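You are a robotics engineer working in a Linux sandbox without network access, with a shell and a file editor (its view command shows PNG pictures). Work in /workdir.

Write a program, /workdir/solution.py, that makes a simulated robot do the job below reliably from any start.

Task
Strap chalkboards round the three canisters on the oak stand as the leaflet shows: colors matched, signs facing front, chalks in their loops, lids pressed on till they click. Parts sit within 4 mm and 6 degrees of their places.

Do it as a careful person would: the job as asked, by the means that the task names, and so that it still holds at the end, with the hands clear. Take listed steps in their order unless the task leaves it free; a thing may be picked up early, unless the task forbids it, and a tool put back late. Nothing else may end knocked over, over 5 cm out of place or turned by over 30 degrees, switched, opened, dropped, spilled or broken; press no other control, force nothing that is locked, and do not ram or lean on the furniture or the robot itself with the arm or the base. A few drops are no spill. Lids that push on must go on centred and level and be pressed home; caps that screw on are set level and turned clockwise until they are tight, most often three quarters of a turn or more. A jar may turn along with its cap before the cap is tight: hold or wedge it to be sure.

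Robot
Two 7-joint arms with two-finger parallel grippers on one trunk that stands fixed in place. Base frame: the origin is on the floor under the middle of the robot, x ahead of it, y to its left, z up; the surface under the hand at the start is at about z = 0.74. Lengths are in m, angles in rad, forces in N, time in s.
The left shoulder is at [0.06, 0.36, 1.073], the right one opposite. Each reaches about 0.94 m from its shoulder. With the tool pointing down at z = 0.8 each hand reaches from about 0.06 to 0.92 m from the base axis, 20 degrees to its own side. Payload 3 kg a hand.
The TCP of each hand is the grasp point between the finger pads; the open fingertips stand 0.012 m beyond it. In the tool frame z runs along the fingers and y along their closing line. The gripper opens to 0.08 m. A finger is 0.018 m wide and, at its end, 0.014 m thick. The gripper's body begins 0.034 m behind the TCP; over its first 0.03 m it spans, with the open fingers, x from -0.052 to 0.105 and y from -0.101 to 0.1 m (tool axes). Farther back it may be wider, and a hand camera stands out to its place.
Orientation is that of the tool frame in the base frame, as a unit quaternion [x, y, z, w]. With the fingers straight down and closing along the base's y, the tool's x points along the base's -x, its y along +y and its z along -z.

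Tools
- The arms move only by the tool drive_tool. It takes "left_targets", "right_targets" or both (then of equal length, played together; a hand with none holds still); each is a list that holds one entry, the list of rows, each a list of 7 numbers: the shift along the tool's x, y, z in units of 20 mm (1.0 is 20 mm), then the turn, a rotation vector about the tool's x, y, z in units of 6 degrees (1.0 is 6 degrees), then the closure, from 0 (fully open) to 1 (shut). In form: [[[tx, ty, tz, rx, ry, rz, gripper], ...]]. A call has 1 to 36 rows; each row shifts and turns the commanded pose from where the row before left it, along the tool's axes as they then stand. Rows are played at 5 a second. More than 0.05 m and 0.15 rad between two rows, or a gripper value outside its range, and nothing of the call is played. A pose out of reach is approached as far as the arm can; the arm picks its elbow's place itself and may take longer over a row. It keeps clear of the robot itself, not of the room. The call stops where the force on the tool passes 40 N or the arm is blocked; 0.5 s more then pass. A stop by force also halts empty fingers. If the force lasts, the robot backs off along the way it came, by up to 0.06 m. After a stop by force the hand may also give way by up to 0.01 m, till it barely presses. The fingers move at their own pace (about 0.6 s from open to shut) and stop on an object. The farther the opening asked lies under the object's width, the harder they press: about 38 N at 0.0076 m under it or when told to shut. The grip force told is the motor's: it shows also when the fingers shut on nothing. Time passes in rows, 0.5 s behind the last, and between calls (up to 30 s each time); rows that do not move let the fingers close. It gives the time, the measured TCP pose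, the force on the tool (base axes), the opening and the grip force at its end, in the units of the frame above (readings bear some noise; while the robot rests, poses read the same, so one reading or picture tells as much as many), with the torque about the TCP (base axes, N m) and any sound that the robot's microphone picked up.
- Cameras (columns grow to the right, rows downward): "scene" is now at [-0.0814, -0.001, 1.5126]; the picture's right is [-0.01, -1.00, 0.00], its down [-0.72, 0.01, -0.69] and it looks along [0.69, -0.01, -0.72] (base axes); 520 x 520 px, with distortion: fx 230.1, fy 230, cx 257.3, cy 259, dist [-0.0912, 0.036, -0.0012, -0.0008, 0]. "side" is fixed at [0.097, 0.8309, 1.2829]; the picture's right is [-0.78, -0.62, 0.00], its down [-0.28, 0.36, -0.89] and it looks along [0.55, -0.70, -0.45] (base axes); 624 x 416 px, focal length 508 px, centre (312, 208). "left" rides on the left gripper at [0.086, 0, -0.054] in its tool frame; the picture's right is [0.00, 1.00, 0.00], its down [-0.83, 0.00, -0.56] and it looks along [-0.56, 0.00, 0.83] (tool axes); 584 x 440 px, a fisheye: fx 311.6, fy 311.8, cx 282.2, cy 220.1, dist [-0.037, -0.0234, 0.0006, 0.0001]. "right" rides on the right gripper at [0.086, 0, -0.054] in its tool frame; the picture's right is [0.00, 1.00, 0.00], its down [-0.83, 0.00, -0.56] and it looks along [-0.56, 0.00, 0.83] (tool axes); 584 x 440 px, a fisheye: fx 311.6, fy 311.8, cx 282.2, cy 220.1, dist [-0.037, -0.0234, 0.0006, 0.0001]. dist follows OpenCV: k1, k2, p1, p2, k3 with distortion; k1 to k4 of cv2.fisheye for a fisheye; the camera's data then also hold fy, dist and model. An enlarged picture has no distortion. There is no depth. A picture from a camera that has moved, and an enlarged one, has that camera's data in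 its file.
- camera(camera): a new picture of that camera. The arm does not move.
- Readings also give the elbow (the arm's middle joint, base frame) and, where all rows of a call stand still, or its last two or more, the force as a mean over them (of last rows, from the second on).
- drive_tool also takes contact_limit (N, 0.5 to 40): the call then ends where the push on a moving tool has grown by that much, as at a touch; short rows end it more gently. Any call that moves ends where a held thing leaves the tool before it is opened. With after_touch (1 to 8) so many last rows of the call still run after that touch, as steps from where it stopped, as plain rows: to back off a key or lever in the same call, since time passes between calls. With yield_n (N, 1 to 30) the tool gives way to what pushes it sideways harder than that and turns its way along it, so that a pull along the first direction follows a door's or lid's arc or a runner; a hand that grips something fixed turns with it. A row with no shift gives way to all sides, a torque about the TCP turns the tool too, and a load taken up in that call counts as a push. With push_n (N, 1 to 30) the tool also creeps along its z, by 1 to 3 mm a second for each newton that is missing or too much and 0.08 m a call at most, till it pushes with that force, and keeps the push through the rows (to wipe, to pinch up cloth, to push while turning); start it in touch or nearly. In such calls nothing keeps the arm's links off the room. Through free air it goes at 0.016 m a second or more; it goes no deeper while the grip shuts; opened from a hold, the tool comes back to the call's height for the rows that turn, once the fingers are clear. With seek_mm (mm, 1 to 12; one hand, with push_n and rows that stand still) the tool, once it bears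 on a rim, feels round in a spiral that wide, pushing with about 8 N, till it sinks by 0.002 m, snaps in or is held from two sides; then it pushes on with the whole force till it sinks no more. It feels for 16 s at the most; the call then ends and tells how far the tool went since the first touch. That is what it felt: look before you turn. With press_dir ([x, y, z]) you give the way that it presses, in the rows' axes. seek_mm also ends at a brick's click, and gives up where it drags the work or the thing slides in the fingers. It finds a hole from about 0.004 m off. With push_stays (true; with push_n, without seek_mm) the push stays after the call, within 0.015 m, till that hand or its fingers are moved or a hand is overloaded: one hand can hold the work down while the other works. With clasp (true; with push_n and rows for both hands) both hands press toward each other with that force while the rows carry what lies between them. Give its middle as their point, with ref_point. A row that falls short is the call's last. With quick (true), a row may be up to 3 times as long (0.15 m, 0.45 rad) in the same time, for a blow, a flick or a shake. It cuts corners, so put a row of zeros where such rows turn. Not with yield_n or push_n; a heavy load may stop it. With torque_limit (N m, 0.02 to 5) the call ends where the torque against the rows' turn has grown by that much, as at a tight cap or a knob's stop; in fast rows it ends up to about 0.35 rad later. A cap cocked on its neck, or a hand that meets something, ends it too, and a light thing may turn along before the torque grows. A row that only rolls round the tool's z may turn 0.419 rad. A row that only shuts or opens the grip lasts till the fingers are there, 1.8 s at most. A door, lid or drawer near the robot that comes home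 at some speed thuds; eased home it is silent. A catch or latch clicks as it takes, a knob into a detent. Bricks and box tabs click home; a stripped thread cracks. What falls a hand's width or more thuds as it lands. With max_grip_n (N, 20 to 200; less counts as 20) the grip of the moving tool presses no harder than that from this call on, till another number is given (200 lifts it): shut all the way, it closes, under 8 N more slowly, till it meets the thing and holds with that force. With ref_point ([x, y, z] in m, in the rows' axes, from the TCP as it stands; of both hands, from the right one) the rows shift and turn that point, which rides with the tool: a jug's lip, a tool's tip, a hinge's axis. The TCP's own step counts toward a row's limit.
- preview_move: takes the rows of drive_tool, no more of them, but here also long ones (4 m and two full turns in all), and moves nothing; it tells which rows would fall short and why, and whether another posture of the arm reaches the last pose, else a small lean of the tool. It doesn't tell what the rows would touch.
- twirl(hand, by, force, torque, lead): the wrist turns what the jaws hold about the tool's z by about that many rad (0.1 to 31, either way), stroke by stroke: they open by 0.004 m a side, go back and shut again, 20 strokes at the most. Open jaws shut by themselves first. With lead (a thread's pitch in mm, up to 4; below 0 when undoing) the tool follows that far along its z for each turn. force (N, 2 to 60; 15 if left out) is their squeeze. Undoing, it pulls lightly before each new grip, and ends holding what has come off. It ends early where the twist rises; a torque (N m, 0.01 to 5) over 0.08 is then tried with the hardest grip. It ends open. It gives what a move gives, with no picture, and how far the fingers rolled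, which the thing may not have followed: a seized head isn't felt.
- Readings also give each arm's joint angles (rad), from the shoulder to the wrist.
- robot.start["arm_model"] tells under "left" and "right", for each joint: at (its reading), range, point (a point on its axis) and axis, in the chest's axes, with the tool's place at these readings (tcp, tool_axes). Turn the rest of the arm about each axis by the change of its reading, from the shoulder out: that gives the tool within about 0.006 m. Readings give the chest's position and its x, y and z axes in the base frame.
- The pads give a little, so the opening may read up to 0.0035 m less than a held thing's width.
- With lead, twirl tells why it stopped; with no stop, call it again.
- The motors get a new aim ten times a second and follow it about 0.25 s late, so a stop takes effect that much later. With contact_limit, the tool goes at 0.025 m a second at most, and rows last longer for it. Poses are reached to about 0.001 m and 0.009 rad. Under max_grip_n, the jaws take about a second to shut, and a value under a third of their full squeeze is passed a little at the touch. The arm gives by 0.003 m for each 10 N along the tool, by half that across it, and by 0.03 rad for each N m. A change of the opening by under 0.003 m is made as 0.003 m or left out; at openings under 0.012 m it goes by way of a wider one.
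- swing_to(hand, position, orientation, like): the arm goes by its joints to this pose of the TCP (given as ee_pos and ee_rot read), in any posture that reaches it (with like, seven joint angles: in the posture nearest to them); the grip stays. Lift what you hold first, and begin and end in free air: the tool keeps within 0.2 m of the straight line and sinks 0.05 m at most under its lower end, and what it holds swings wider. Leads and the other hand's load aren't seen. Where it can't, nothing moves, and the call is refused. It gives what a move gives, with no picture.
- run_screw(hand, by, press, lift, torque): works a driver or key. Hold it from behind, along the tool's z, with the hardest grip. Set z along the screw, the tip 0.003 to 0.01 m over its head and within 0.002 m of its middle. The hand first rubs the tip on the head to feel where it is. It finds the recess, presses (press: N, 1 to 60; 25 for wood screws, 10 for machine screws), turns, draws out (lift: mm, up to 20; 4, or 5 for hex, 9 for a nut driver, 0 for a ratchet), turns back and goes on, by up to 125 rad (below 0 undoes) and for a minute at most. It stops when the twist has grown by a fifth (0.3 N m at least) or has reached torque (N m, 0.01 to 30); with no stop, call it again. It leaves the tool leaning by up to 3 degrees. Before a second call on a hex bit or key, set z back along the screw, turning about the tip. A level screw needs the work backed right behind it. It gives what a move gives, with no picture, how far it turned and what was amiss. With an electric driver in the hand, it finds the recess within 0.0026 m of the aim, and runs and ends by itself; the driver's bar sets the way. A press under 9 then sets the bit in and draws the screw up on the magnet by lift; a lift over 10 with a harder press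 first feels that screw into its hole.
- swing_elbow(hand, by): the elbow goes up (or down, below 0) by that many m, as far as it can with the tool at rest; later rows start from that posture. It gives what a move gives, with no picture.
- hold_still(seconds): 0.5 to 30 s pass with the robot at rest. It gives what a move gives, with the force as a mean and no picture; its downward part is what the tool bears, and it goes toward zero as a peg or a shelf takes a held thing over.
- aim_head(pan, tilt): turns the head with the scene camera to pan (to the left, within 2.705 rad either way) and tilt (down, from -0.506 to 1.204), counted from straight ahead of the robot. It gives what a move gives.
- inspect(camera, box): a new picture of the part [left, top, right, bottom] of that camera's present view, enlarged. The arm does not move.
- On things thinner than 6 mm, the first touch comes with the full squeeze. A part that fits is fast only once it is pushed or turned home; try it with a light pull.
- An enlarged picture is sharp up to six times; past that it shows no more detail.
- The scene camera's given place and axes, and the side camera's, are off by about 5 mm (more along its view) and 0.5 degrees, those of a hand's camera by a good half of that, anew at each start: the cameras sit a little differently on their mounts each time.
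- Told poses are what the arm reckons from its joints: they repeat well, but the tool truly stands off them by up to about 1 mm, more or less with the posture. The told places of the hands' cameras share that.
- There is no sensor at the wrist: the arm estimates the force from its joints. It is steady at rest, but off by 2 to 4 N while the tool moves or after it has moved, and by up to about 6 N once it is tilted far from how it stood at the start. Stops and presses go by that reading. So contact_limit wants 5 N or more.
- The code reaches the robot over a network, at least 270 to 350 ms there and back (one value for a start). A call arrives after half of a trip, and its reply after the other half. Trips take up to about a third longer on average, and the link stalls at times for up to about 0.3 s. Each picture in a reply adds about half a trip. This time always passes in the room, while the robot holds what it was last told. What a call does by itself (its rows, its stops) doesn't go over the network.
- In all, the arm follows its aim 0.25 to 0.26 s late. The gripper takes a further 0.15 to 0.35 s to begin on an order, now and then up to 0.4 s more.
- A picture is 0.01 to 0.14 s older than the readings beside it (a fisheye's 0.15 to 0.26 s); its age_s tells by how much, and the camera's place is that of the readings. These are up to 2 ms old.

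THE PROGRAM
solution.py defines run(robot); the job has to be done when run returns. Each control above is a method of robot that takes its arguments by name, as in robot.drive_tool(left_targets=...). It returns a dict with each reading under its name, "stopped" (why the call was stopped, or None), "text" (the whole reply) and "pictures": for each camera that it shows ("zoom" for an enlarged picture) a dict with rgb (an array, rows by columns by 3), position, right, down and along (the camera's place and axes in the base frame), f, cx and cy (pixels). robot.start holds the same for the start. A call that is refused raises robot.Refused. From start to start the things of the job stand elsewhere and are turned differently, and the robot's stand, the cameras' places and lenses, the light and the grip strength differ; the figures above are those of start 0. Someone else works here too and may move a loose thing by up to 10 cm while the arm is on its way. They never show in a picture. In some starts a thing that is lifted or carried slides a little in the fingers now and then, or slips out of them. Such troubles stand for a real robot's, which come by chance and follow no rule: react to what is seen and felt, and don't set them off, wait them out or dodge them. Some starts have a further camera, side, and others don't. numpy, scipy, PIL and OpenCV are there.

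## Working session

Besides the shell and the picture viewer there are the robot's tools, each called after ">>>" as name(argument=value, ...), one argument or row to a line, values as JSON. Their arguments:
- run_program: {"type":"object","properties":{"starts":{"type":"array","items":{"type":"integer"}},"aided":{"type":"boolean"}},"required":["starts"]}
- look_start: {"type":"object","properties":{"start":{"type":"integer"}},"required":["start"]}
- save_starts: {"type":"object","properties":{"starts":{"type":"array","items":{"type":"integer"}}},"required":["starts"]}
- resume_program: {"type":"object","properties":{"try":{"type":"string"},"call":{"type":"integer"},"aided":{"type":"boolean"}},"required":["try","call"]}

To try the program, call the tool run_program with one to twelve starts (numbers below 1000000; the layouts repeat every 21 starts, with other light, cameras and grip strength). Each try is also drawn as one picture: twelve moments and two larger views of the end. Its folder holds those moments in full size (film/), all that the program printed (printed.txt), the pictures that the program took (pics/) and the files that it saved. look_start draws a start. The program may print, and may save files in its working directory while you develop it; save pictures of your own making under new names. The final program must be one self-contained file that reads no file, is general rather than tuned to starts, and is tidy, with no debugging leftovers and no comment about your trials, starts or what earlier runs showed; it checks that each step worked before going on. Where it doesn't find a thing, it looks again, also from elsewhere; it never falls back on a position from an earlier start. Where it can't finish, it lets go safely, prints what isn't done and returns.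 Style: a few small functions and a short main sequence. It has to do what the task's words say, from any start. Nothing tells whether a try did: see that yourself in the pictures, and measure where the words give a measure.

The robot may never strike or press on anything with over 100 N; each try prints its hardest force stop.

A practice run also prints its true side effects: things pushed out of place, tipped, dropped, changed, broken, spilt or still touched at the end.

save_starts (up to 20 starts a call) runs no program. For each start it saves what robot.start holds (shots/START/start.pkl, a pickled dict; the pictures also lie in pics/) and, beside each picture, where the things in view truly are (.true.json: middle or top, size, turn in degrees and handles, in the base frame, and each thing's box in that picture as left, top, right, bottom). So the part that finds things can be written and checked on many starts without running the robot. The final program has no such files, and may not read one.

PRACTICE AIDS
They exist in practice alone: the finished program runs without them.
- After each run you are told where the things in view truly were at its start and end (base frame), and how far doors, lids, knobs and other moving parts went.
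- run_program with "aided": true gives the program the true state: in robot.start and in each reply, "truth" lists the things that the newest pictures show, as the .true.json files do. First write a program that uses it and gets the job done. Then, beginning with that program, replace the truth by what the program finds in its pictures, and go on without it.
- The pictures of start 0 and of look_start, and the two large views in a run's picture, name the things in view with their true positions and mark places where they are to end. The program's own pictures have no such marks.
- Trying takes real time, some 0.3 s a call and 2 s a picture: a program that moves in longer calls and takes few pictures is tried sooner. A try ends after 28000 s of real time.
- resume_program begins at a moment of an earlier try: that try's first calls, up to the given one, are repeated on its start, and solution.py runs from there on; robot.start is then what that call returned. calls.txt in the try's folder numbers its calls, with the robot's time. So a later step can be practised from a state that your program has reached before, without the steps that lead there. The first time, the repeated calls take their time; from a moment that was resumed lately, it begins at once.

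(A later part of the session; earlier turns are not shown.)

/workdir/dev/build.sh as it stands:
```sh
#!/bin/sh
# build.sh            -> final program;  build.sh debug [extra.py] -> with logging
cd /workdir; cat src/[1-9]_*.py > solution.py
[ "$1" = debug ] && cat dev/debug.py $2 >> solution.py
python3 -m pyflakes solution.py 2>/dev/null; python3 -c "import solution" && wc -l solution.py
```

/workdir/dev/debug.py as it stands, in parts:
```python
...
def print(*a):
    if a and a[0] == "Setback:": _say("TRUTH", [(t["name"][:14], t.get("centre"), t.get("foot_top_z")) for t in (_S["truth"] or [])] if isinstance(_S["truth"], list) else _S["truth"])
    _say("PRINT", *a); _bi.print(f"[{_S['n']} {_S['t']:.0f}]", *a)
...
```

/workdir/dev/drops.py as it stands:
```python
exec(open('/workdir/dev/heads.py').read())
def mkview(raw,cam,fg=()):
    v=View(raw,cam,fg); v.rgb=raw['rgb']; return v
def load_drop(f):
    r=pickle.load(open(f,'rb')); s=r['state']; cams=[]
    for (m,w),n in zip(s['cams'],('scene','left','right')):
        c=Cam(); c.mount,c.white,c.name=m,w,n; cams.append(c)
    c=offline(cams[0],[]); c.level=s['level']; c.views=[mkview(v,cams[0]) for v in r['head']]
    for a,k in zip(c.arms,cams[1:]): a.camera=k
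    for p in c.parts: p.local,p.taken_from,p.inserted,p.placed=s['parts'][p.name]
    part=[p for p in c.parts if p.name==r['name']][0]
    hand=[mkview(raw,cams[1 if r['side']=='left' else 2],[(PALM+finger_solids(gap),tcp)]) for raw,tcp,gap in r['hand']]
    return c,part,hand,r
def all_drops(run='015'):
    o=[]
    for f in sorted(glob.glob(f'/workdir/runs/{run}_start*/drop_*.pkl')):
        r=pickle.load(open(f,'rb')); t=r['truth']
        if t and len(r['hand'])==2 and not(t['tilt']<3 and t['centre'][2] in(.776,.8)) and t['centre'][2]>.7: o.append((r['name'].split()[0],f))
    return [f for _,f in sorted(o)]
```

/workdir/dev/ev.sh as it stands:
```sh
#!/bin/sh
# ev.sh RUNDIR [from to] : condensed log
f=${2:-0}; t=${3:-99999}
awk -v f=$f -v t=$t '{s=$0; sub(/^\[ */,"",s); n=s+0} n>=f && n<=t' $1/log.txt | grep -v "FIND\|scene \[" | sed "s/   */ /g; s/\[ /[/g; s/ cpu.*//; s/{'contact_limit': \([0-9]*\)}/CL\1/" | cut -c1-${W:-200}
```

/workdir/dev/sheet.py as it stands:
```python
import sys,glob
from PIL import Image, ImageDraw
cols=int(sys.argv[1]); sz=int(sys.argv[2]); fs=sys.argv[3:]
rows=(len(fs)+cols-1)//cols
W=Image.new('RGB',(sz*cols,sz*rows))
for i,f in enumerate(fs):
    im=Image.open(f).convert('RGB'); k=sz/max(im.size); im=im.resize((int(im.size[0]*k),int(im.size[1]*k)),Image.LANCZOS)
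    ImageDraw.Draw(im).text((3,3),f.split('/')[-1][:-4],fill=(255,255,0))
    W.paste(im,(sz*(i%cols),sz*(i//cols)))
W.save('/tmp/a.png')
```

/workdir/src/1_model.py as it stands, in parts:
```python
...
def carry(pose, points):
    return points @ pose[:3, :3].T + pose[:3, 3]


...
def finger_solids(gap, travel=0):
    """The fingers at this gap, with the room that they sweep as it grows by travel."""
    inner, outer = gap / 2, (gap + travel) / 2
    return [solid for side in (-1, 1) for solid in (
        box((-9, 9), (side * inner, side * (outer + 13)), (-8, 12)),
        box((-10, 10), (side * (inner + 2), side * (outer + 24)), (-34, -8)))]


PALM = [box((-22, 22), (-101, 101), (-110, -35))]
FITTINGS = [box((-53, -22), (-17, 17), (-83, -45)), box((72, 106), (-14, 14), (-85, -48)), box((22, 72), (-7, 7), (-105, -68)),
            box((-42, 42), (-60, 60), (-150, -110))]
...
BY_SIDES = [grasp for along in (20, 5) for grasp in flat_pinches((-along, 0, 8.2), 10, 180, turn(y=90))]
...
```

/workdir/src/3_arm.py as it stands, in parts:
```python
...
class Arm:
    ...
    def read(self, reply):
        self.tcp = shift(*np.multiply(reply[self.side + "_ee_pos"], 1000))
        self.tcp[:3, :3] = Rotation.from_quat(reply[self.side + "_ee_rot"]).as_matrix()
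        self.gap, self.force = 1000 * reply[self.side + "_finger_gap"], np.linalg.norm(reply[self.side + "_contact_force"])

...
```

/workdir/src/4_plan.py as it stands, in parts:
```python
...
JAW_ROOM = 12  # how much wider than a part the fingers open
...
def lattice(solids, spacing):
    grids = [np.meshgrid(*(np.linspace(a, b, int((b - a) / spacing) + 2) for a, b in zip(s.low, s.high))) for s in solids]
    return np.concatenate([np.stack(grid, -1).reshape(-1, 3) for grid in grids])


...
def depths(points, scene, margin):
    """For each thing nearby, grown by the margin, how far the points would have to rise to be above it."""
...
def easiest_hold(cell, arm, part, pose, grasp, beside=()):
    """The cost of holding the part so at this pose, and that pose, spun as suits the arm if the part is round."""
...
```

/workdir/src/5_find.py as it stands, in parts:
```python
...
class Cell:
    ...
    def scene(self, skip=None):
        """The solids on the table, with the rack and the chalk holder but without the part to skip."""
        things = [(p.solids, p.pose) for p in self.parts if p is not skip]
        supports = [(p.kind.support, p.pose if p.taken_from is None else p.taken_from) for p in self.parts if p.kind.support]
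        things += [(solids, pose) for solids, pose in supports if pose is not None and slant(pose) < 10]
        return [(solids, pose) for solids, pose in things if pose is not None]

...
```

>>> run_program(
  starts=[130,131,132,133,134,135],
  aided=true,
)

```text
start 130: the program ran to its end; ended at 1992 s after 806 calls; force stops 0; side effects: none; picture: runs/023_start130/film.png
truly, at the start (base frame, m): oak stand middle [0.776, -0.073, 0.758], turned -89.0 degrees; green enamel canister middle [0.655, 0.188, 0.785], turned -90.0 degrees; leather strap middle [0.893, -0.349, 0.749], turned -76.0 degrees; green bordered chalkboard middle [0.575, -0.136, 0.8], turned -95.0 degrees; yellow chalk middle [0.498, -0.232, 0.776], turned -93.0 degrees; pink enamel canister middle [0.778, 0.192, 0.785], turned 146.0 degrees; leather strap middle [0.726, -0.339, 0.749], turned -96.0 degrees; pink bordered chalkboard middle [0.595, 0.073, 0.8], turned -95.0 degrees; yellow chalk middle [0.496, -0.272, 0.776], turned -93.0 degrees; blue enamel canister middle [0.55, 0.212, 0.785], turned -90.0 degrees; leather strap middle [0.546, -0.442, 0.749], turned -65.0 degrees; blue bordered chalkboard middle [0.585, -0.031, 0.8], turned -95.0 degrees; yellow chalk middle [0.494, -0.312, 0.776], turned -93.0 degrees; green knobbed lid middle [0.783, 0.343, 0.758], turned 2.0 degrees; pink knobbed lid middle [0.551, 0.349, 0.758], turned 5.0 degrees; blue knobbed lid middle [0.669, 0.366, 0.758], turned -9.0 degrees
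truly, at the end (base frame, m): oak stand middle [0.778, -0.073, 0.758], turned -90.0 degrees; green enamel canister middle [0.773, 0.043, 0.795], turned -119.0 degrees; leather strap middle [0.771, -0.082, 0.811], turned -90.0 degrees; green bordered chalkboard middle [0.704, -0.042, 0.753], turned -62.0 degrees; yellow chalk middle [0.776, -0.008, 0.836], turned 37.0 degrees; pink enamel canister middle [0.775, -0.074, 0.795], turned -162.0 degrees; leather strap middle [0.77, 0.036, 0.811], turned -89.0 degrees; pink bordered chalkboard middle [0.723, -0.075, 0.82], turned -90.0 degrees; yellow chalk middle [0.776, -0.127, 0.836], turned -80.0 degrees; blue enamel canister middle [0.776, -0.19, 0.795], turned -130.0 degrees; leather strap middle [0.771, -0.198, 0.811], turned -91.0 degrees; blue bordered chalkboard middle [0.723, -0.189, 0.82], turned -91.0 degrees; yellow chalk middle [0.774, -0.243, 0.836], turned -36.0 degrees; green knobbed lid middle [0.773, 0.043, 0.851], turned -79.0 degrees; pink knobbed lid middle [0.775, -0.074, 0.851], turned -159.0 degrees; blue knobbed lid middle [0.776, -0.19, 0.851], turned -19.0 degrees
[78 168] Setback: the canister (pink) is not where it was seen
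[236 454] Setback: the left arm was stopped: the held thing left the tool (made)
[262 544] Setback: the fingers did not get the chalkboard (green)
[289 633] Setback: the fingers did not get the chalkboard (green)
[308 697] Setback: no hand can take the chalkboard (green) to its place
[381 881] Setback: the fingers did not get the chalkboard (green)
[409 978] Setback: the fingers did not get the chalkboard (green)
[437 1072] Setback: the fingers did not get the chalkboard (green)
[465 1167] Setback: the fingers did not get the chalkboard (green)
[492 1259] Setback: the fingers did not get the chalkboard (green)
[519 1350] Setback: the fingers did not get the chalkboard (green)
[538 1416] Setback: no hand can take the chalkboard (green) to its place
[651 1628] Setback: the right arm was stopped: the held thing left the tool (made)
[753 1872] Setback: the left arm was stopped: the held thing left the tool (made)
[804 1992] Not done: chalkboard (green)

start 131: the program ran to its end; ended at 1563 s after 738 calls; force stops 0; side effects: none; picture: runs/023_start131/film.png
truly, at the start (base frame, m): oak stand middle [0.803, -0.06, 0.758], turned -89.0 degrees; green enamel canister middle [0.695, 0.189, 0.785], turned -93.0 degrees; leather strap middle [0.862, -0.342, 0.749], turned -21.0 degrees; green bordered chalkboard middle [0.646, -0.138, 0.8], turned -94.0 degrees; yellow chalk middle [0.556, -0.275, 0.776], turned -85.0 degrees; pink enamel canister middle [0.806, 0.19, 0.785], turned -90.0 degrees; leather strap middle [0.713, -0.375, 0.749], turned -109.0 degrees; pink bordered chalkboard middle [0.659, 0.072, 0.8], turned -94.0 degrees; yellow chalk middle [0.559, -0.315, 0.776], turned -85.0 degrees; blue enamel canister middle [0.585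, 0.188, 0.785], turned -90.0 degrees; leather strap middle [0.613, -0.506, 0.749], turned -109.0 degrees; blue bordered chalkboard middle [0.652, -0.033, 0.8], turned -94.0 degrees; yellow chalk middle [0.562, -0.355, 0.776], turned -85.0 degrees; green knobbed lid middle [0.869, 0.349, 0.758], turned 0.0 degrees; pink knobbed lid middle [0.573, 0.31, 0.758], turned 94.0 degrees; blue knobbed lid middle [0.705, 0.316, 0.758], turned 4.0 degrees
truly, at the end (base frame, m): oak stand middle [0.803, -0.06, 0.758], turned -89.0 degrees; green enamel canister middle [0.797, 0.056, 0.795], turned -133.0 degrees; leather strap middle [0.796, -0.183, 0.811], turned -90.0 degrees; green bordered chalkboard middle [0.744, 0.054, 0.82], turned -89.0 degrees; yellow chalk middle [0.799, -0.111, 0.836], turned 52.0 degrees; pink enamel canister middle [0.799, -0.058, 0.795], turned -87.0 degrees; leather strap middle [0.793, 0.048, 0.811], turned -89.0 degrees; pink bordered chalkboard middle [0.739, -0.054, 0.777], turned -90.0 degrees; yellow chalk middle [0.798, 0.004, 0.836], turned 77.0 degrees; blue enamel canister middle [0.8, -0.175, 0.795], turned -128.0 degrees; leather strap middle [0.795, -0.067, 0.811], turned -90.0 degrees; blue bordered chalkboard middle [0.748, -0.175, 0.82], turned -90.0 degrees; yellow chalk middle [0.799, -0.228, 0.836], turned -3.0 degrees; green knobbed lid middle [0.797, 0.056, 0.851], turned 10.0 degrees; pink knobbed lid middle [0.799, -0.058, 0.851], turned 15.0 degrees; blue knobbed lid middle [0.8, -0.175, 0.851], turned -37.0 degrees
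[68 146] Setback: the left arm was stopped: the held thing left the tool (made)
[198 378] Setback: the right arm was stopped: the held thing left the tool (made)
[306 598] Setback: the right arm was stopped: the held thing left the tool (made)
[323 659] Setback: no hand can take the chalkboard (pink) to its place
[366 765] Setback: no hand can take the chalkboard (pink) to its place
[383 827] Setback: no hand can take the chalkboard (pink) to its place
[425 900] Setback: the left arm was stopped: the held thing left the tool (made)
[492 1023] Setback: the left arm was stopped: the held thing left the tool (made)
[549 1138] Setback: the right arm was stopped: the held thing left the tool (made)
[578 1224] Setback: the right arm was stopped: stopped in row 10 (right hand): the held thing left the tool; the commanded pose is now the measured one
[662 1408] Setback: the right arm was stopped: the held thing left the tool (made)
[737 1562] Not done: chalkboard (pink)

start 132: the program ran to its end; ended at 1599 s after 700 calls; force stops 0; side effects: none; picture: runs/023_start132/film.png
truly, at the start (base frame, m): oak stand middle [0.722, -0.084, 0.758], turned -103.0 degrees; green enamel canister middle [0.657, 0.197, 0.785], turned -95.0 degrees; leather strap middle [0.905, -0.341, 0.749], turned -106.0 degrees; green bordered chalkboard middle [0.5, -0.142, 0.8], turned -90.0 degrees; yellow chalk middle [0.513, -0.239, 0.776], turned -83.0 degrees; pink enamel canister middle [0.771, 0.19, 0.785], turned -88.0 degrees; leather strap middle [0.736, -0.423, 0.749], turned -111.0 degrees; pink bordered chalkboard middle [0.499, 0.068, 0.8], turned -90.0 degrees; yellow chalk middle [0.517, -0.279, 0.776], turned -83.0 degrees; blue enamel canister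 middle [0.535, 0.186, 0.785], turned -90.0 degrees; leather strap middle [0.584, -0.508, 0.749], turned -58.0 degrees; blue bordered chalkboard middle [0.499, -0.037, 0.8], turned -90.0 degrees; yellow chalk middle [0.522, -0.319, 0.776], turned -83.0 degrees; green knobbed lid middle [0.835, 0.321, 0.758], turned -31.0 degrees; pink knobbed lid middle [0.537, 0.345, 0.758], turned 0.0 degrees; blue knobbed lid middle [0.665, 0.316, 0.758], turned -24.0 degrees
truly, at the end (base frame, m): oak stand middle [0.723, -0.085, 0.758], turned -103.0 degrees; green enamel canister middle [0.745, 0.03, 0.795], turned -108.0 degrees; leather strap middle [0.687, -0.205, 0.811], turned -102.0 degrees; green bordered chalkboard middle [0.694, 0.042, 0.82], turned -103.0 degrees; yellow chalk middle [0.682, -0.25, 0.836], turned -89.0 degrees; pink enamel canister middle [0.72, -0.085, 0.795], turned 123.0 degrees; leather strap middle [0.74, 0.024, 0.811], turned -103.0 degrees; pink bordered chalkboard middle [0.657, -0.004, 0.751], turned -69.0 degrees; yellow chalk middle [0.707, -0.136, 0.836], turned -71.0 degrees; blue enamel canister middle [0.692, -0.197, 0.795], turned -122.0 degrees; leather strap middle [0.714, -0.091, 0.811], turned -103.0 degrees; blue bordered chalkboard middle [0.642, -0.186, 0.82], turned -102.0 degrees; yellow chalk middle [0.734, -0.021, 0.836], turned -131.0 degrees; green knobbed lid middle [0.745, 0.03, 0.851], turned -40.0 degrees; pink knobbed lid middle [0.72, -0.085, 0.851], turned -148.0 degrees; blue knobbed lid middle [0.692, -0.197, 0.851], turned 164.0 degrees
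[94 190] Setback: the left arm was stopped: the held thing left the tool (made)
[111 234] Setback: no hand can take the canister (pink) to its place
[290 578] Setback: the right arm was stopped: the held thing left the tool (made)
[307 638] Setback: no hand can take the chalkboard (pink) to its place
[348 764] Setback: no hand can take the chalkboard (pink) to its place
[365 847] Setback: no hand can take the chalkboard (pink) to its place
[373 883] Setback: the lid (green) is not where it was seen
[409 952] Setback: the left arm was stopped: the held thing left the tool (made)
[521 1164] Setback: the right arm was stopped: the held thing left the tool (made)
[546 1239] Setback: the fingers met something above the chalk (green)
[572 1316] Setback: the fingers met something above the chalk (green)
[599 1393] Setback: the fingers met something above the chalk (green)
[699 1598] Not done: chalkboard (pink)

start 133: the program ran to its end; ended at 2428 s after 973 calls; force stops 0; side effects: none; picture: runs/023_start133/film.png
truly, at the start (base frame, m): oak stand middle [0.823, 0.036, 0.758], turned -87.0 degrees; green enamel canister middle [0.694, 0.29, 0.785], turned -87.0 degrees; leather strap middle [0.842, -0.3, 0.749], turned -76.0 degrees; green bordered chalkboard middle [0.602, -0.037, 0.8], turned -97.0 degrees; yellow chalk middle [0.578, -0.173, 0.776], turned -109.0 degrees; pink enamel canister middle [0.841, 0.29, 0.785], turned -98.0 degrees; leather strap middle [0.687, -0.243, 0.749], turned -94.0 degrees; pink bordered chalkboard middle [0.627, 0.171, 0.8], turned -97.0 degrees; yellow chalk middle [0.565, -0.211, 0.776], turned -109.0 degrees; blue enamel canister middle [0.576, 0.304, 0.785], turned -93.0 degrees; leather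 strap middle [0.637, -0.441, 0.749], turned -78.0 degrees; blue bordered chalkboard middle [0.614, 0.067, 0.8], turned -97.0 degrees; yellow chalk middle [0.552, -0.249, 0.776], turned -109.0 degrees; green knobbed lid middle [0.902, 0.413, 0.758], turned 1.0 degrees; pink knobbed lid middle [0.598, 0.442, 0.758], turned 5.0 degrees; blue knobbed lid middle [0.741, 0.416, 0.758], turned -15.0 degrees
truly, at the end (base frame, m): oak stand middle [0.824, 0.036, 0.758], turned -87.0 degrees; green enamel canister middle [0.813, 0.152, 0.795], turned 152.0 degrees; leather strap middle [0.81, 0.143, 0.811], turned -86.0 degrees; green bordered chalkboard middle [0.728, 0.003, 0.745], turned -89.0 degrees; yellow chalk middle [0.818, 0.1, 0.836], turned -162.0 degrees; pink enamel canister middle [0.82, 0.035, 0.795], turned -113.0 degrees; leather strap middle [0.817, 0.027, 0.811], turned -88.0 degrees; pink bordered chalkboard middle [0.768, 0.034, 0.82], turned -88.0 degrees; yellow chalk middle [0.829, -0.132, 0.836], turned -149.0 degrees; blue enamel canister middle [0.827, -0.08, 0.795], turned -121.0 degrees; leather strap middle [0.823, -0.088, 0.811], turned -87.0 degrees; blue bordered chalkboard middle [0.774, -0.083, 0.82], turned -87.0 degrees; yellow chalk middle [0.822, -0.018, 0.836], turned -131.0 degrees; green knobbed lid middle [0.813, 0.152, 0.851], turned -23.0 degrees; pink knobbed lid middle [0.82, 0.035, 0.851], turned -146.0 degrees; blue knobbed lid middle [0.827, -0.08, 0.851], turned -144.0 degrees
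[70 152] Setback: the left arm was stopped: the held thing left the tool (made)
[87 194] Setback: no hand can take the canister (green) to its place
[194 406] Setback: the right arm was stopped: the held thing left the tool (made)
[324 686] Setback: the left arm was stopped: the held thing left the tool (made)
[350 775] Setback: the fingers did not get the chalkboard (green)
[377 865] Setback: the fingers did not get the chalkboard (green)
[404 956] Setback: the fingers did not get the chalkboard (green)
[429 997] Setback: the left arm was stopped: the held thing left the tool (made)
[561 1369] Setback: the fingers did not get the chalkboard (green)
[590 1465] Setback: the fingers did not get the chalkboard (green)
[618 1558] Setback: the fingers did not get the chalkboard (green)
[647 1655] Setback: the fingers did not get the chalkboard (green)
[674 1748] Setback: the fingers did not get the chalkboard (green)
[701 1839] Setback: the fingers did not get the chalkboard (green)
[729 1932] Setback: the fingers did not get the chalkboard (green)
[757 2028] Setback: the fingers did not get the chalkboard (green)
[780 2066] Setback: the left arm was stopped: the held thing left the tool (made)
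[885 2274] Setback: the left arm was stopped: the held thing left the tool (made)
[970 2427] Not done: chalkboard (green)

start 134: the program ran to its end; ended at 1277 s after 631 calls; force stops 0; side effects: none; picture: runs/023_start134/film.png
truly, at the start (base frame, m): oak stand middle [0.718, -0.19, 0.758], turned -76.0 degrees; green enamel canister middle [0.655, 0.087, 0.785], turned -86.0 degrees; leather strap middle [0.773, -0.468, 0.749], turned -103.0 degrees; green bordered chalkboard middle [0.54, -0.253, 0.8], turned -89.0 degrees; yellow chalk middle [0.527, -0.363, 0.776], turned -86.0 degrees; pink enamel canister middle [0.796, 0.102, 0.785], turned -88.0 degrees; leather strap middle [0.635, -0.463, 0.749], turned -97.0 degrees; pink bordered chalkboard middle [0.535, -0.043, 0.8], turned -89.0 degrees; yellow chalk middle [0.531, -0.403, 0.776], turned -86.0 degrees; blue enamel canister middle [0.533, 0.098, 0.785], turned -88.0 degrees; leather strap middle [0.687, -0.629, 0.749], turned -51.0 degrees; blue bordered chalkboard middle [0.538, -0.148, 0.8], turned -89.0 degrees; yellow chalk middle [0.534, -0.443, 0.776], turned -86.0 degrees; green knobbed lid middle [0.869, 0.225, 0.758], turned 23.0 degrees; pink knobbed lid middle [0.526, 0.22, 0.758], turned -20.0 degrees; blue knobbed lid middle [0.684, 0.229, 0.758], turned -26.0 degrees
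truly, at the end (base frame, m): oak stand middle [0.718, -0.19, 0.758], turned -76.0 degrees; green enamel canister middle [0.685, -0.077, 0.795], turned -93.0 degrees; leather strap middle [0.741, -0.311, 0.811], turned -78.0 degrees; green bordered chalkboard middle [0.634, -0.091, 0.82], turned -76.0 degrees; yellow chalk middle [0.698, -0.129, 0.836], turned -73.0 degrees; pink enamel canister middle [0.713, -0.191, 0.795], turned -36.0 degrees; leather strap middle [0.711, -0.199, 0.811], turned -76.0 degrees; pink bordered chalkboard middle [0.662, -0.203, 0.82], turned -76.0 degrees; yellow chalk middle [0.726, -0.242, 0.836], turned -67.0 degrees; blue enamel canister middle [0.742, -0.302, 0.795], turned -130.0 degrees; leather strap middle [0.683, -0.086, 0.811], turned -76.0 degrees; blue bordered chalkboard middle [0.692, -0.313, 0.82], turned -78.0 degrees; yellow chalk middle [0.753, -0.353, 0.836], turned 67.0 degrees; green knobbed lid middle [0.685, -0.077, 0.851], turned -35.0 degrees; pink knobbed lid middle [0.713, -0.191, 0.851], turned -101.0 degrees; blue knobbed lid middle [0.742, -0.302, 0.851], turned -178.0 degrees
[92 182] Setback: the left arm was stopped: the held thing left the tool (made)
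[196 383] Setback: the right arm was stopped: the held thing left the tool (made)
[426 820] Setback: the right arm was stopped: the held thing left the tool (made)
[509 958] Setback: the right arm was stopped: the held thing left the tool (made)
[575 1138] Setback: the chalk (blue) would not go into its place
[630 1276] The set is complete.

start 135: the program ran to its end; ended at 1983 s after 879 calls; force stops 0; side effects: none; picture: runs/023_start135/film.png
truly, at the start (base frame, m): oak stand middle [0.69, -0.143, 0.758], turned -85.0 degrees; green enamel canister middle [0.644, 0.147, 0.785], turned -90.0 degrees; leather strap middle [0.849, -0.323, 0.749], turned -178.0 degrees; green bordered chalkboard middle [0.563, -0.194, 0.8], turned -89.0 degrees; yellow chalk middle [0.517, -0.288, 0.776], turned -94.0 degrees; pink enamel canister middle [0.795, 0.116, 0.785], turned -98.0 degrees; leather strap middle [0.698, -0.441, 0.749], turned -89.0 degrees; pink bordered chalkboard middle [0.559, 0.016, 0.8], turned -89.0 degrees; yellow chalk middle [0.514, -0.327, 0.776], turned -94.0 degrees; blue enamel canister middle [0.525, 0.147, 0.785], turned -94.0 degrees; leather strap middle [0.566, -0.539, 0.749], turned -74.0 degrees; blue bordered chalkboard middle [0.561, -0.089, 0.8], turned -89.0 degrees; yellow chalk middle [0.511, -0.367, 0.776], turned -94.0 degrees; green knobbed lid middle [0.828, 0.283, 0.758], turned -35.0 degrees; pink knobbed lid middle [0.542, 0.27, 0.758], turned -22.0 degrees; blue knobbed lid middle [0.673, 0.302, 0.758], turned -6.0 degrees
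truly, at the end (base frame, m): oak stand middle [0.691, -0.143, 0.758], turned -85.0 degrees; green enamel canister middle [0.677, -0.028, 0.795], turned -111.0 degrees; leather strap middle [0.694, -0.267, 0.811], turned -84.0 degrees; green bordered chalkboard middle [0.625, -0.032, 0.82], turned -84.0 degrees; yellow chalk middle [0.703, -0.311, 0.836], turned -96.0 degrees; pink enamel canister middle [0.686, -0.143, 0.795], turned -174.0 degrees; leather strap middle [0.674, -0.036, 0.811], turned -84.0 degrees; pink bordered chalkboard middle [0.597, -0.102, 0.765], turned 0.0 degrees; yellow chalk middle [0.692, -0.194, 0.836], turned -90.0 degrees; blue enamel canister middle [0.697, -0.259, 0.795], turned -132.0 degrees; leather strap middle [0.683, -0.15, 0.811], turned -85.0 degrees; blue bordered chalkboard middle [0.645, -0.264, 0.82], turned -84.0 degrees; yellow chalk middle [0.683, -0.08, 0.836], turned 33.0 degrees; green knobbed lid middle [0.677, -0.028, 0.851], turned -108.0 degrees; pink knobbed lid middle [0.686, -0.143, 0.851], turned -43.0 degrees; blue knobbed lid middle [0.697, -0.259, 0.851], turned -179.0 degrees
[68 151] Setback: the left arm was stopped: the held thing left the tool (made)
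[243 494] Setback: the left arm was stopped: the held thing left the tool (made)
[307 660] Setback: the right arm was stopped: stopped in row 5 (right hand): the held thing left the tool; the commanded pose is now the measured one
[345 756] Setback: the left arm was stopped: the held thing left the tool (made)
[362 820] Setback: no hand can take the chalkboard (pink) to its place
[403 943] Setback: no hand can take the chalkboard (pink) to its place
[420 1028] Setback: no hand can take the chalkboard (pink) to its place
[468 1136] Setback: the left arm was stopped: the held thing left the tool (made)
[530 1248] Setback: the left arm was stopped: the held thing left the tool (made)
[558 1309] Setback: the right arm was stopped: stopped in row 6 (right hand): the held thing left the tool; the commanded pose is now the measured one
[619 1422] Setback: the right arm was stopped: the held thing left the tool (made)
[636 1454] Setback: no hand can take the chalk (green) to its place
[692 1568] Setback: the chalk (pink) would not go into its place
[770 1691] Setback: the right arm was stopped: the held thing left the tool (made)
[878 1982] Not done: chalkboard (pink)
```

```bash
cd /workdir; python3 dev/sum.py runs/023_start134; grep -h "DROPPED.*chalkboard" runs/023_start*/log.txt | cut -c1-220; for s in 130 133; do grep "HUNT chalkb\|PLAN_PART chalkboard (green)" runs/023_start$s/log.txt | cut -c1-130 | head -9; done; W=170 dev/ev.sh runs/023_start133 340 350
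```

```text
023_start134 worst 2.1 16 seen; car 1.8/0/0 stp 2.1/2/0 chd 3.2/2/3 chk 2.5/0/0 lid 1.8/0/0 | own 2.6 2.8 4.2 2.3 3.5
     92 canist-p !!SLIP | 196 strap-p !!SLIP | 426 chalk-g !!SLIP | 509 chalk-b !!SLIP | 562 chalk-b CATCH16 | 575 chalk-b !!chalk (blue) would not go into its place
[236  454.5] DROPPED chalkboard (green) [677.7   2.2 954. ] {'centre': [0.7, -0.016, 0.751], 'yaw': -86.0, 'tilt': 69, 'foot_top_z': [0.734, 0.769]} stand [776.1  -73.31 -89.21]
[306  597.8] DROPPED chalkboard (pink) [736.6 -62.6 951.7] {'centre': [0.739, -0.054, 0.777], 'yaw': -90.0, 'tilt': 7, 'foot_top_z': [0.736, 0.818]} stand [802.77 -60.95 -89.27]
[290  577.6] DROPPED chalkboard (pink) [636.3 -51.  957.1] {'centre': [0.657, -0.004, 0.751], 'yaw': -69.0, 'tilt': 76, 'foot_top_z': [0.732, 0.771]} stand [ 722.51  -84.63 -103.47]
[324  685.7] DROPPED chalkboard (green) [648.3  23.1 955.7] {'centre': [0.724, 0.006, 0.745], 'yaw': -86.0, 'tilt': 90, 'foot_top_z': [0.74, 0.75]} stand [823.06  34.52 -86.68]
[429  997.1] DROPPED chalkboard (pink) [757.1  32.3 959.6] {'centre': [0.806, 0.244, 0.75], 'yaw': 172.0, 'tilt': 73, 'foot_top_z': [0.733, 0.768]} stand [823.06  34.52 -86.68]
[243  494.3] DROPPED chalkboard (green) [ 576.1 -147.2  961.1] {'centre': [0.472, -0.197, 0.745], 'yaw': -87.0, 'tilt': 90, 'foot_top_z': [0.74, 0.749]} stand [ 691.14 -142.76  -84.85]
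[345  756.1] DROPPED chalkboard (pink) [594.4 -79.3 964. ] {'centre': [0.597, -0.102, 0.765], 'yaw': 1.0, 'tilt': 86, 'foot_top_z': [0.738, 0.793]} stand [ 691.14 -142.76  -84.85]
[217  420.7] PLAN_PART chalkboard (green) cost 0.0 left 3.6/0 goal [715.95  43.21 823.72   0.39   0.29 -89.44] on strap (green) cp
[253  517.3] HUNT chalkboard (green) [699.   -16.43 751.32] tilt 69 az 5 cpu 51.6
[253  517.3] PLAN_PART chalkboard (green) cost 23.5 right 66/0 goal [516.1  186.69 747.34 -69.28  69.28 -69.28] on None cpu 6.6
[281  607.1] HUNT chalkboard (green) [699.21 -15.63 751.55] tilt 68 az 4 cpu 30.7
[281  607.1] PLAN_PART chalkboard (green) cost 23.6 left 66/0 goal [516.1  186.69 747.34 -69.28  69.28 -69.28] on None cpu 6.8
[308  697.4] HUNT chalkboard (green) [699.33 -16.4  751.87] tilt 66 az 5 cpu 33.7
[308  697.4] PLAN_PART chalkboard (green) cost inf none on strap (green) cpu 15.4
[372  852.2] HUNT chalkboard (green) [699.1  -16.51 752.07] tilt 69 az 5 cpu 35.5
[372  852.2] PLAN_PART chalkboard (green) cost 25.5 right 66/0 goal [516.1  186.69 747.34 -69.28  69.28 -69.28] on None cpu 8.1
[305  650.4] PLAN_PART chalkboard (green) cost 0.0 left 3.6/0 goal [757.26 146.59 825.13   0.56   0.46 -87.01] on strap (green) cp
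[341  750.3] HUNT chalkboard (green) [723.02   4.87 745.51] tilt 90 az 4 cpu 38.7
[341  750.3] PLAN_PART chalkboard (green) cost 8.8 right 66/0 > left 3.6/-10 goal [757.26 146.59 825.13   0.56   0.46 -87.01] on s
[369  841.8] HUNT chalkboard (green) [723.76   4.38 745.47] tilt 90 az 5 cpu 37.1
[369  841.8] PLAN_PART chalkboard (green) cost 10.7 right 66/0 > left 3.6/-10 goal [757.26 146.59 825.13   0.56   0.46 -87.01] on 
[396  932.0] HUNT chalkboard (green) [723.52   4.57 746.05] tilt 90 az 5 cpu 35.0
[396  932.0] PLAN_PART chalkboard (green) cost 12.7 right 66/0 > left 3.6/-10 goal [757.26 146.59 825.13   0.56   0.46 -87.01] on 
[460 1120.2] HUNT chalkboard (pink) [805.02 243.3  751.44] tilt 73 az -99 cpu 187.9
[551 1341.6] HUNT chalkboard (green) [726.91   0.98 745.53] tilt 90 az 3 cpu 38.8
[340 746.5] drive l 3 [619.5 42.5 974.7] F [0.7 -1. -0.8] gap 79.6 
[341 750.3] SWING left [300. 699.8 1097.9] [-0.9 -0.4 -0. 2.4 -0. 1.1 -0.9] [-1. 0. 0. 2.2 0. 0.9 -1. ] 
[341 750.3] HUNT chalkboard (green) [723.02 4.87 745.51] tilt 90 az 4
[341 750.3] PLAN_PART chalkboard (green) cost 8.8 right 66/0 > left 3.6/-10 goal [757.26 146.59 825.13 0.56 0.46 -87.01] on strap (green)
[342 761.1] SWING right [702.3 4.4 975.1] [0.5 0.7 -0. 1.3 0. 1.1 0.4] [0.5 0. 0. 2.2 0. 0.9 0.5] 
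[343 763.0] drive r 5 [702.9 2.5 816.6] F [0.8 -0.5 0.4] gap 77.6 
[344 763.0] fit#687 chalkboard (green) right [344] share 0.87 moved [-0.66 0.9 -0.21 -0.1 0.2 0.14] at [722.35 5.76 748.18 -71.05 66.47 -66.48]
[345 764.8] drive r 1 [702.1 4.7 783. ] F [1. 0.7 0.2] gap 77.6 
[346 765.9] drive r 1 [702. 3.9 781.5] F [0.9 1.3 -0.7] gap 77.6 
[347 768.0] drive r 6 [702. 3.8 755. ] F [1.6 0. 0.2] gap 77.6 CL7 
[348 770.3] drive r 5 [702. 3.9 754.9] F [2.1 -1.3 0.2] gap 61.7 
[349 772.6] drive r 5 [702. 3.9 754.8] F [2.1 -1.3 0.1] gap 77.8 
[350 774.6] drive r 6 [701.3 3.5 811.6] F [0. -1. 0.2] gap 77.8 
[350 774.6] TRUTH [('oak stand', [0.823, 0.036, 0.758], [0.74, 0.776]), ('green enamel c', [0.813, 0.151, 0.795], [0.75, 0.84]), ('leather strap', [0.809, 0.142, 0.811], 
[350 774.6] PRINT Setback: the fingers did not get the chalkboard (green)
```

```bash
cd /workdir; grep -B4 "PRINT Setback: the fingers did not get" runs/023_start130/log.txt | grep drive | awk 'NR%3==1' | cut -c1-110; grep -B4 "PRINT Setback: the fingers did not get" runs/023_start133/log.txt | grep drive | awk 'NR%3==1' | cut -c1-110 | head -12; W=150 dev/ev.sh runs/023_start132 538 546 | grep -v TRUTH; W=150 dev/ev.sh runs/023_start134 548 578 | grep -v "TRUTH\|CL7 $"
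```

```text
[260  540.2]    drive r 5 [675.6 -17.1 756.4] F [-1.4 -0.8 -0.2] gap 62.0    
[287  628.7]    drive l 5 [676.4 -18.1 756.7] F [-0.5 -0.2  0.1] gap 62.0    
[379  876.8]    drive r 5 [675.  -17.2 756.6] F [-1.6  0.6  0.6] gap 61.7    
[407  974.3]    drive l 5 [676.6 -19.  757.9] F [0.5 0.5 0.1] gap 61.7    
[435 1068.0]    drive r 5 [675.8 -18.5 756.4] F [-1.   0.4  0.8] gap 62.0    
[463 1162.5]    drive l 5 [677.7 -20.6 756.9] F [-0.2  2.   0.4] gap 62.0    
[490 1254.5]    drive l 5 [675.1 -21.2 759. ] F [-0.8  0.7  0.4] gap 62.0    
[517 1346.1]    drive r 5 [674.3 -21.3 761. ] F [-1.3  0.4  3.6] gap 0.0    
[348  770.3]    drive r 5 [702.    3.9 754.9] F [ 2.1 -1.3  0.2] gap 61.7    
[375  861.0]    drive r 5 [702.8   3.1 755.8] F [ 0.7 -1.3  0.1] gap 61.9    
[402  951.6]    drive r 5 [702.4   3.4 756.7] F [0.  0.4 0.1] gap 61.9    
[559 1365.1]    drive r 5 [705.2   1.  755.5] F [1.  0.6 1.6] gap 61.9    
[588 1460.6]    drive r 5 [705.1   1.3 755.8] F [1.5 0.4 2.1] gap 61.9    
[616 1553.6]    drive r 5 [705.8   1.6 755.7] F [-0.3 -1.3  2.6] gap 61.9    
[645 1650.7]    drive r 5 [705.1   1.8 755.7] F [ 1.1 -0.6  2.3] gap 61.9    
[672 1743.8]    drive r 5 [706.    1.3 756.5] F [-0.4 -0.4  0.4] gap 61.9    
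[699 1835.0]    drive r 5 [705.6   1.5 756.1] F [ 1.  -0.9  0.9] gap 61.9    
[727 1927.9]    drive r 5 [706.1   1.7 758.4] F [1.2 0.2 1.1] gap 61.6    
[755 2023.7]    drive r 5 [706.    2.  756.6] F [ 0.5 -1.8  2.3] gap 61.9    
[538 1195.7] SWING right [299.1 -699.8 1097.5] [-0.9 -0.4 -0. 2.4 -0. 1.1 -0.9] [-1. 0. 0. 2.2 0. 0.9 -1. ] 
[538 1195.7] HUNT chalk (green) [585.67 -241.08 745.02] tilt 90 az 40
[538 1195.7] PLAN_PART chalk (green) cost 24.1 right 10/-14 goal [571.81 175.37 744.91 -127.28 -0. -127.28] on None
[539 1228.7] SWING right [577.6 -247.4 974.6] [0.1 -0. 0.1 2.4 0.2 0.5 -0.7] [0.2 0. 0. 2.2 0. 0.9 -0.5] 
[540 1230.7] drive r 5 [577. -248. 815.2] F [0.6 -1.9 0.2] gap 21.6 
[541 1230.7] fit#1007 chalk (green) right [541] share 0.91 moved [-0.72 -0.9 -0.19 -0.33 0.39 0.05] at [561.55 -261.86 744.72 -104.15 -38.32 -103.59]
[542 1232.3] drive r 1 [576.9 -249.2 781.5] F [-0.6 -0.6 1. ] gap 21.6 
[543 1233.3] drive r 1 [576.3 -249.4 779.9] F [-0.5 -1.2 1.4] gap 21.6 
[544 1235.3] drive r 6 [577.1 -249. 764.3] F [-0.1 -2. 2.1] gap 21.6 CL7 STOP row 6 (right hand): the force on the tool changed by as much as 
[545 1237.1] drive r 5 [577.1 -249. 764.4] F [0.2 -0.8 1.2] gap 21.6 
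[546 1239.1] drive r 6 [576.1 -248.7 820.2] F [-0.7 -1.2 -0.4] gap 21.6 
[546 1239.1] PRINT Setback: the fingers met something above the chalk (green)
[549 1057.1] SURVEY sts:717,-189,-75 chb:607,70,126
[549 1057.1] PLAN_PART chalk (blue) cost 13.0 right 10/28 goal [753.74 -351.37 864.41 89.17 -156.06 0.18] on strap (blue)
[550 1089.5] SWING right [612.1 70. 974.5] [1. 0.4 -0.4 1.9 -0.3 0.5 -2.2] [0.7 0. 0. 2.2 0. 0.9 -2.5] 
[551 1091.4] drive r 5 [612.5 69.4 816.4] F [0.3 -1.1 -2.2] gap 21.6 
[552 1091.4] fit#761 chalk (blue) right [552] share 0.93 moved [-1.29 1.37 -0.02 -0. 0.01 -0.17] at [605.4 71.24 744.46 128.71 -0.45 125.43]
[553 1093.0] drive r 1 [611.6 71.3 782.5] F [-1.5 0.6 -3.3] gap 21.6 
[555 1097.3] drive r 5 [610.5 70.7 754.9] F [-1.4 -0.4 -2.7] gap 8.6 
[556 1099.1] drive r 5 [610.6 70.7 799.6] F [0.2 0.7 -3.1] gap 8.6 
[557 1107.4] drive r 36 [749.3 -360.9 898.3] F [-2.5 -0.7 -3.1] gap 8.6 [0. 0.6 -0.2 1.8 1.6 1.1 -2.3] 
[558 1107.4] fit#762 chalk (blue) right [558] share 0.79 moved [0.04 1.13 -0.07 -0.22 0.32 0.04] at [753.76 -350.95 903.11 89.7 -155.4 0.26]
[558 1107.4] fit#763 chalk (blue) right [558] share 0.84 moved [0.12 1.12 0.05 -0.22 0.39 0.05] at [753.79 -350.9 900.97 89.67 -155.33 0.3 ]
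[558 1107.4] fit#764 chalk (blue) right [558] share 0.81 moved [-0.01 1.12 -0.66 -0.22 0.11 0.06] at [753.49 -351.4 897.47 89.78 -155.55 0.08]
[558 1107.4] fit#765 chalk (blue) right [558] share 0.83 moved [0.01 1.12 -0.55 -0.22 0.16 0.06] at [753.51 -351.34 893.39 89.76 -155.51 0.12]
[558 1107.4] MEASURE_IN_HAND chalk (blue) change [0.04 1.13 -0.07 -0.22 0.32 0.04]
[559 1107.4] fit#766 strap (blue) right [559] share 0.51 moved [0.71 -1.64 0.76 -0.07 0.19 -8.74] at [741.1 -302.34 801.6 -0.5 0.14 -84.25]
[559 1107.4] fit#767 strap (blue) right [559] share 0.39 moved [0.32 0.81 0.21 0.03 -0.17 0.57] at [742.71 -299.89 801.05 -0.17 -0.13 -74.94]
[559 1107.4] fit#768 strap (blue) right [559] share 0.48 moved [2.01 -2.68 0.68 -0.14 -0.5 -5.46] at [740.39 -303.38 801.52 -0.11 -0.52 -80.97]
[559 1107.4] fit#769 strap (blue) right [559] share 0.50 moved [2.18 -0.96 0.68 -0.17 0.42 -4.57] at [742.57 -299.66 801.52 -0.74 0.26 -80.08]
[559 1107.4] fit#770 strap (blue) right [559] share 0.55 moved [-0.8 -1.91 1.27 -0.45 -0.07 -2.65] at [739.59 -304.61 802.11 -0.65 -0.36 -78.17]
[562 1113.4] drive r 11 [746.8 -365.6 877.6] F [-1.6 -1.9 -1.7] gap 8.6 CL6 STOP row 5 (right hand): the force on the tool changed by as much as 
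[562 1113.4] LOWER False off [1.27 -0.55 16.3 ]
[563 1115.0] drive r 4 [745.1 -364.7 898.5] F [-1.6 -1.8 -4.9] gap 8.6 
[564 1115.0] fit#771 chalk (blue) right [564] share 0.80 moved [0.06 0.02 -0.2 0.19 0.47 -0.28] at [749.96 -355.09 903.2 85.31 -157.31 1.3 ]
[564 1115.0] MEASURE_IN_HAND chalk (blue) change [0.06 0.02 -0.2 0.19 0.47 -0.28]
[565 1115.0] fit#772 strap (blue) right [565] share 0.49 moved [1.34 1.35 -0.38 0.54 0.16 -6.52] at [740.92 -303.27 801.73 -0.33 0.18 -84.69]
[565 1115.0] fit#773 strap (blue) right [565] share 0.40 moved [-1.98 -0.5 0.12 0.23 0.28 3.27] at [739.6 -305.11 802.24 -0.63 0.01 -74.9 ]
[565 1115.0] fit#774 strap (blue) right [565] share 0.48 moved [1.74 -0.75 0.31 0.38 0.39 -1.55] at [739.32 -305.36 802.43 -0.6 0.24 -79.72]
[565 1115.0] fit#775 strap (blue) right [565] share 0.48 moved [-0.26 -2.72 0.3 0.36 0.35 -1.52] at [739.33 -305.33 802.41 -0.59 0.19 -79.68]
[565 1115.0] fit#776 strap (blue) right [565] share 0.47 moved [-0.31 1.16 0.34 0.41 0.38 -1.41] at [739.28 -305.45 802.46 -0.57 0.25 -79.57]
[566 1118.2] drive r 5 [744.9 -363.6 943.4] F [-1.2 -1.1 -5.1] gap 8.6 
[567 1126.5] drive r 36 [608.8 71.4 793.4] F [0. 0.2 -2.6] gap 8.6 [1. 0.8 -0.3 1.8 -0.4 0.2 -2. ] 
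[568 1126.5] fit#777 chalk (blue) right [568] share 0.89 moved [0.03 -0.36 -0.1 0.16 0.3 -0.13] at [603.65 71.8 782.74 128.47 -0.4 125.86]
[568 1126.5] MEASURE_IN_HAND chalk (blue) change [0.03 -0.36 -0.1 0.16 0.3 -0.13]
[573 1133.8] drive r 3 [610.9 71.2 754.7] F [0.5 0.1 1.1] gap 8.6 CL6 
[573 1133.8] LOWER True off [0.29 0.36 -0.4 ]
[574 1136.1] drive r 5 [610.5 71.8 754.7] F [0.7 1.9 0.9] gap 21.4 
[575 1138.1] drive r 6 [611.3 70.8 809.7] F [-0.6 0.2 -1.9] gap 21.6 
[575 1138.1] PRINT Setback: the chalk (blue) would not go into its place
[576 1140.0] drive r 5 [611.6 71. 974.3] F [-1. -0.3 -2.4] gap 21.6 
[577 1144.2] SWING right [299.6 -700.3 1098.4] [-1. -0.4 0. 2.4 0. 1.1 -1. ] [-1. 0. 0. 2.2 0. 0.9 -1. ] 
```

```bash
cd /workdir; f(){ ls runs/023_start$1/v | sort -n | awk -F. -v a=$2 '$1>a' | sed -n "$3p"; }; python3 dev/sheet.py 2 400 runs/023_start130/v/$(f 130 240 2) runs/023_start131/v/$(f 131 310 2) runs/023_start132/v/$(f 132 294 2) runs/023_start135/v/$(f 135 349 2)
```

```text
(no output)
```

View /tmp/a.png

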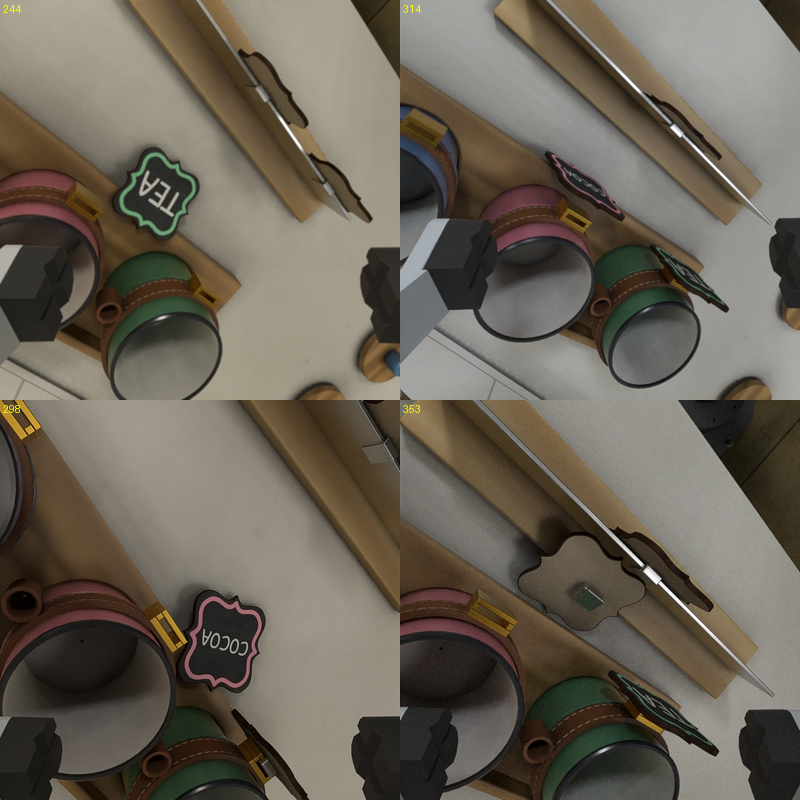

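```bash
cd /workdir; grep "SURVEY\|HUNT chalk \|PLAN_PART chalk " runs/023_start132/log.txt | awk -F'[][]' '{split($2,a," "); if (a[1]>500 && a[1]<640) print}' | cut -c1-170; cat > dev/near.py <<'E'
exec(open('/workdir/dev/drops.py').read())
c,p,_,r=load_drop('/workdir/runs/023_start132/hunt_538.pkl')
goal=p.host.pose@p.seat
for g in BY_SIDES:
    cost,pose=easiest_hold(c,c.arms[1],p,p.pose,g)
    if cost<np.inf:
        tcp=pose@g.pose; print('cost',cost,tcp[:3,3].round(),'x',tcp[:3,0].round(2),'y',tcp[:3,1].round(2))
        for name,pts in (('palm',lattice(PALM,6)),('fit',lattice(FITTINGS[:1],6)),('cam',lattice(FITTINGS[1:3],6)),('wrist',lattice(FITTINGS[3:],6)),('fing',lattice(finger_solids(g.width,JAW_ROOM),4))):
            for so,po in c.scene(p):
                for m in (0,2,4,6,8,10,13):
                    d=max(depths(carry(tcp,pts),[(so,po)],m),default=-1)
                    if d>0: print('   ',name,len(so),po[:3,3].round(),'margin',m,'depth %.0f'%d); break
E
dev/build.sh; OMP_NUM_THREADS=1 python3 dev/near.py; python3 dev/sheet.py 2 450 runs/023_start132/v/541.png runs/023_start132/v/$(ls runs/023_start132/v | sort -n | awk -F. '$1>546' | sed -n 2p)
```

```text
[504 1134.3] SURVEY sts:723,-85,-103 chp:655,-3,-65 chg:522,-318,-28 chp:517,-279,-25 chb:512,-239,-22 cpu 0.5
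[504 1134.3] PLAN_PART chalk (green) cost 0.1 right 10/0 goal [732.52 -20.36 803.93  -0.12   0.03  76.56] on strap (green) cpu 0.6
[524 1164.5] SURVEY sts:723,-85,-103 chp:655,-3,-65 chg:None chp:517,-279,-25 chb:513,-240,-22 cpu 0.9
[538 1195.7] HUNT chalk (green) [ 585.67 -241.08  745.02] tilt 90 az 40 cpu 2.7
[538 1195.7] PLAN_PART chalk (green) cost 24.1 right 10/-14 goal [ 571.81  175.37  744.91 -127.28   -0.   -127.28] on None cpu 91.5
[551 1243.8] SURVEY sts:723,-85,-103 chp:655,-3,-65 chg:562,-261,-104 chp:517,-279,-25 chb:514,-240,-22 cpu 0.4
[565 1273.3] HUNT chalk (green) [ 585.56 -240.84  744.92] tilt 90 az -140 cpu 2.9
[565 1273.3] PLAN_PART chalk (green) cost 26.1 right 10/-14 goal [ 571.81  175.37  744.91 -127.28   -0.   -127.28] on None cpu 91.0
[577 1320.9] SURVEY sts:723,-85,-103 chp:655,-3,-65 chg:562,-261,-104 chp:517,-279,-25 chb:514,-240,-22 cpu 0.4
[591 1350.1] HUNT chalk (green) [ 585.71 -241.    745.02] tilt 90 az -140 cpu 2.7
[591 1350.1] PLAN_PART chalk (green) cost 28.1 right 10/-14 goal [ 571.81  175.37  744.91 -127.28   -0.   -127.28] on None cpu 82.6
[604 1398.3] SURVEY sts:723,-85,-103 chp:655,-3,-65 chg:562,-261,-104 chp:517,-279,-25 chb:514,-240,-22 cpu 0.4
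[604 1398.3] PLAN_PART chalk (pink) cost 0.0 right 10/0 goal [ 705.7  -133.64  803.91   -0.24    0.2    61.58] on strap (pink) cpu 0.4
[628 1436.5] SURVEY sts:723,-85,-103 chp:655,-3,-64 chg:562,-261,-104 chb:514,-240,-22 cpu 0.4
[628 1436.5] PLAN_PART chalk (blue) cost 0.0 right 10/0 goal [ 682.48 -248.13  803.97    0.08    0.08   48.13] on strap (blue) cpu 0.4
1391 solution.py
cost 15.007378058455163 [ 577. -248.  755.] x [-0.74 -0.63 -0.25] y [-0.65  0.76  0.  ]
    palm 1 [ 513. -240.  745.] margin 4 depth 5
    palm 2 [ 496. -142.  800.] margin 0 depth 15
    cam 1 [ 517. -279.  745.] margin 4 depth 2
    cam 1 [ 521. -318.  745.] margin 13 depth 2
    fing 1 [ 513. -240.  745.] margin 2 depth 3
```

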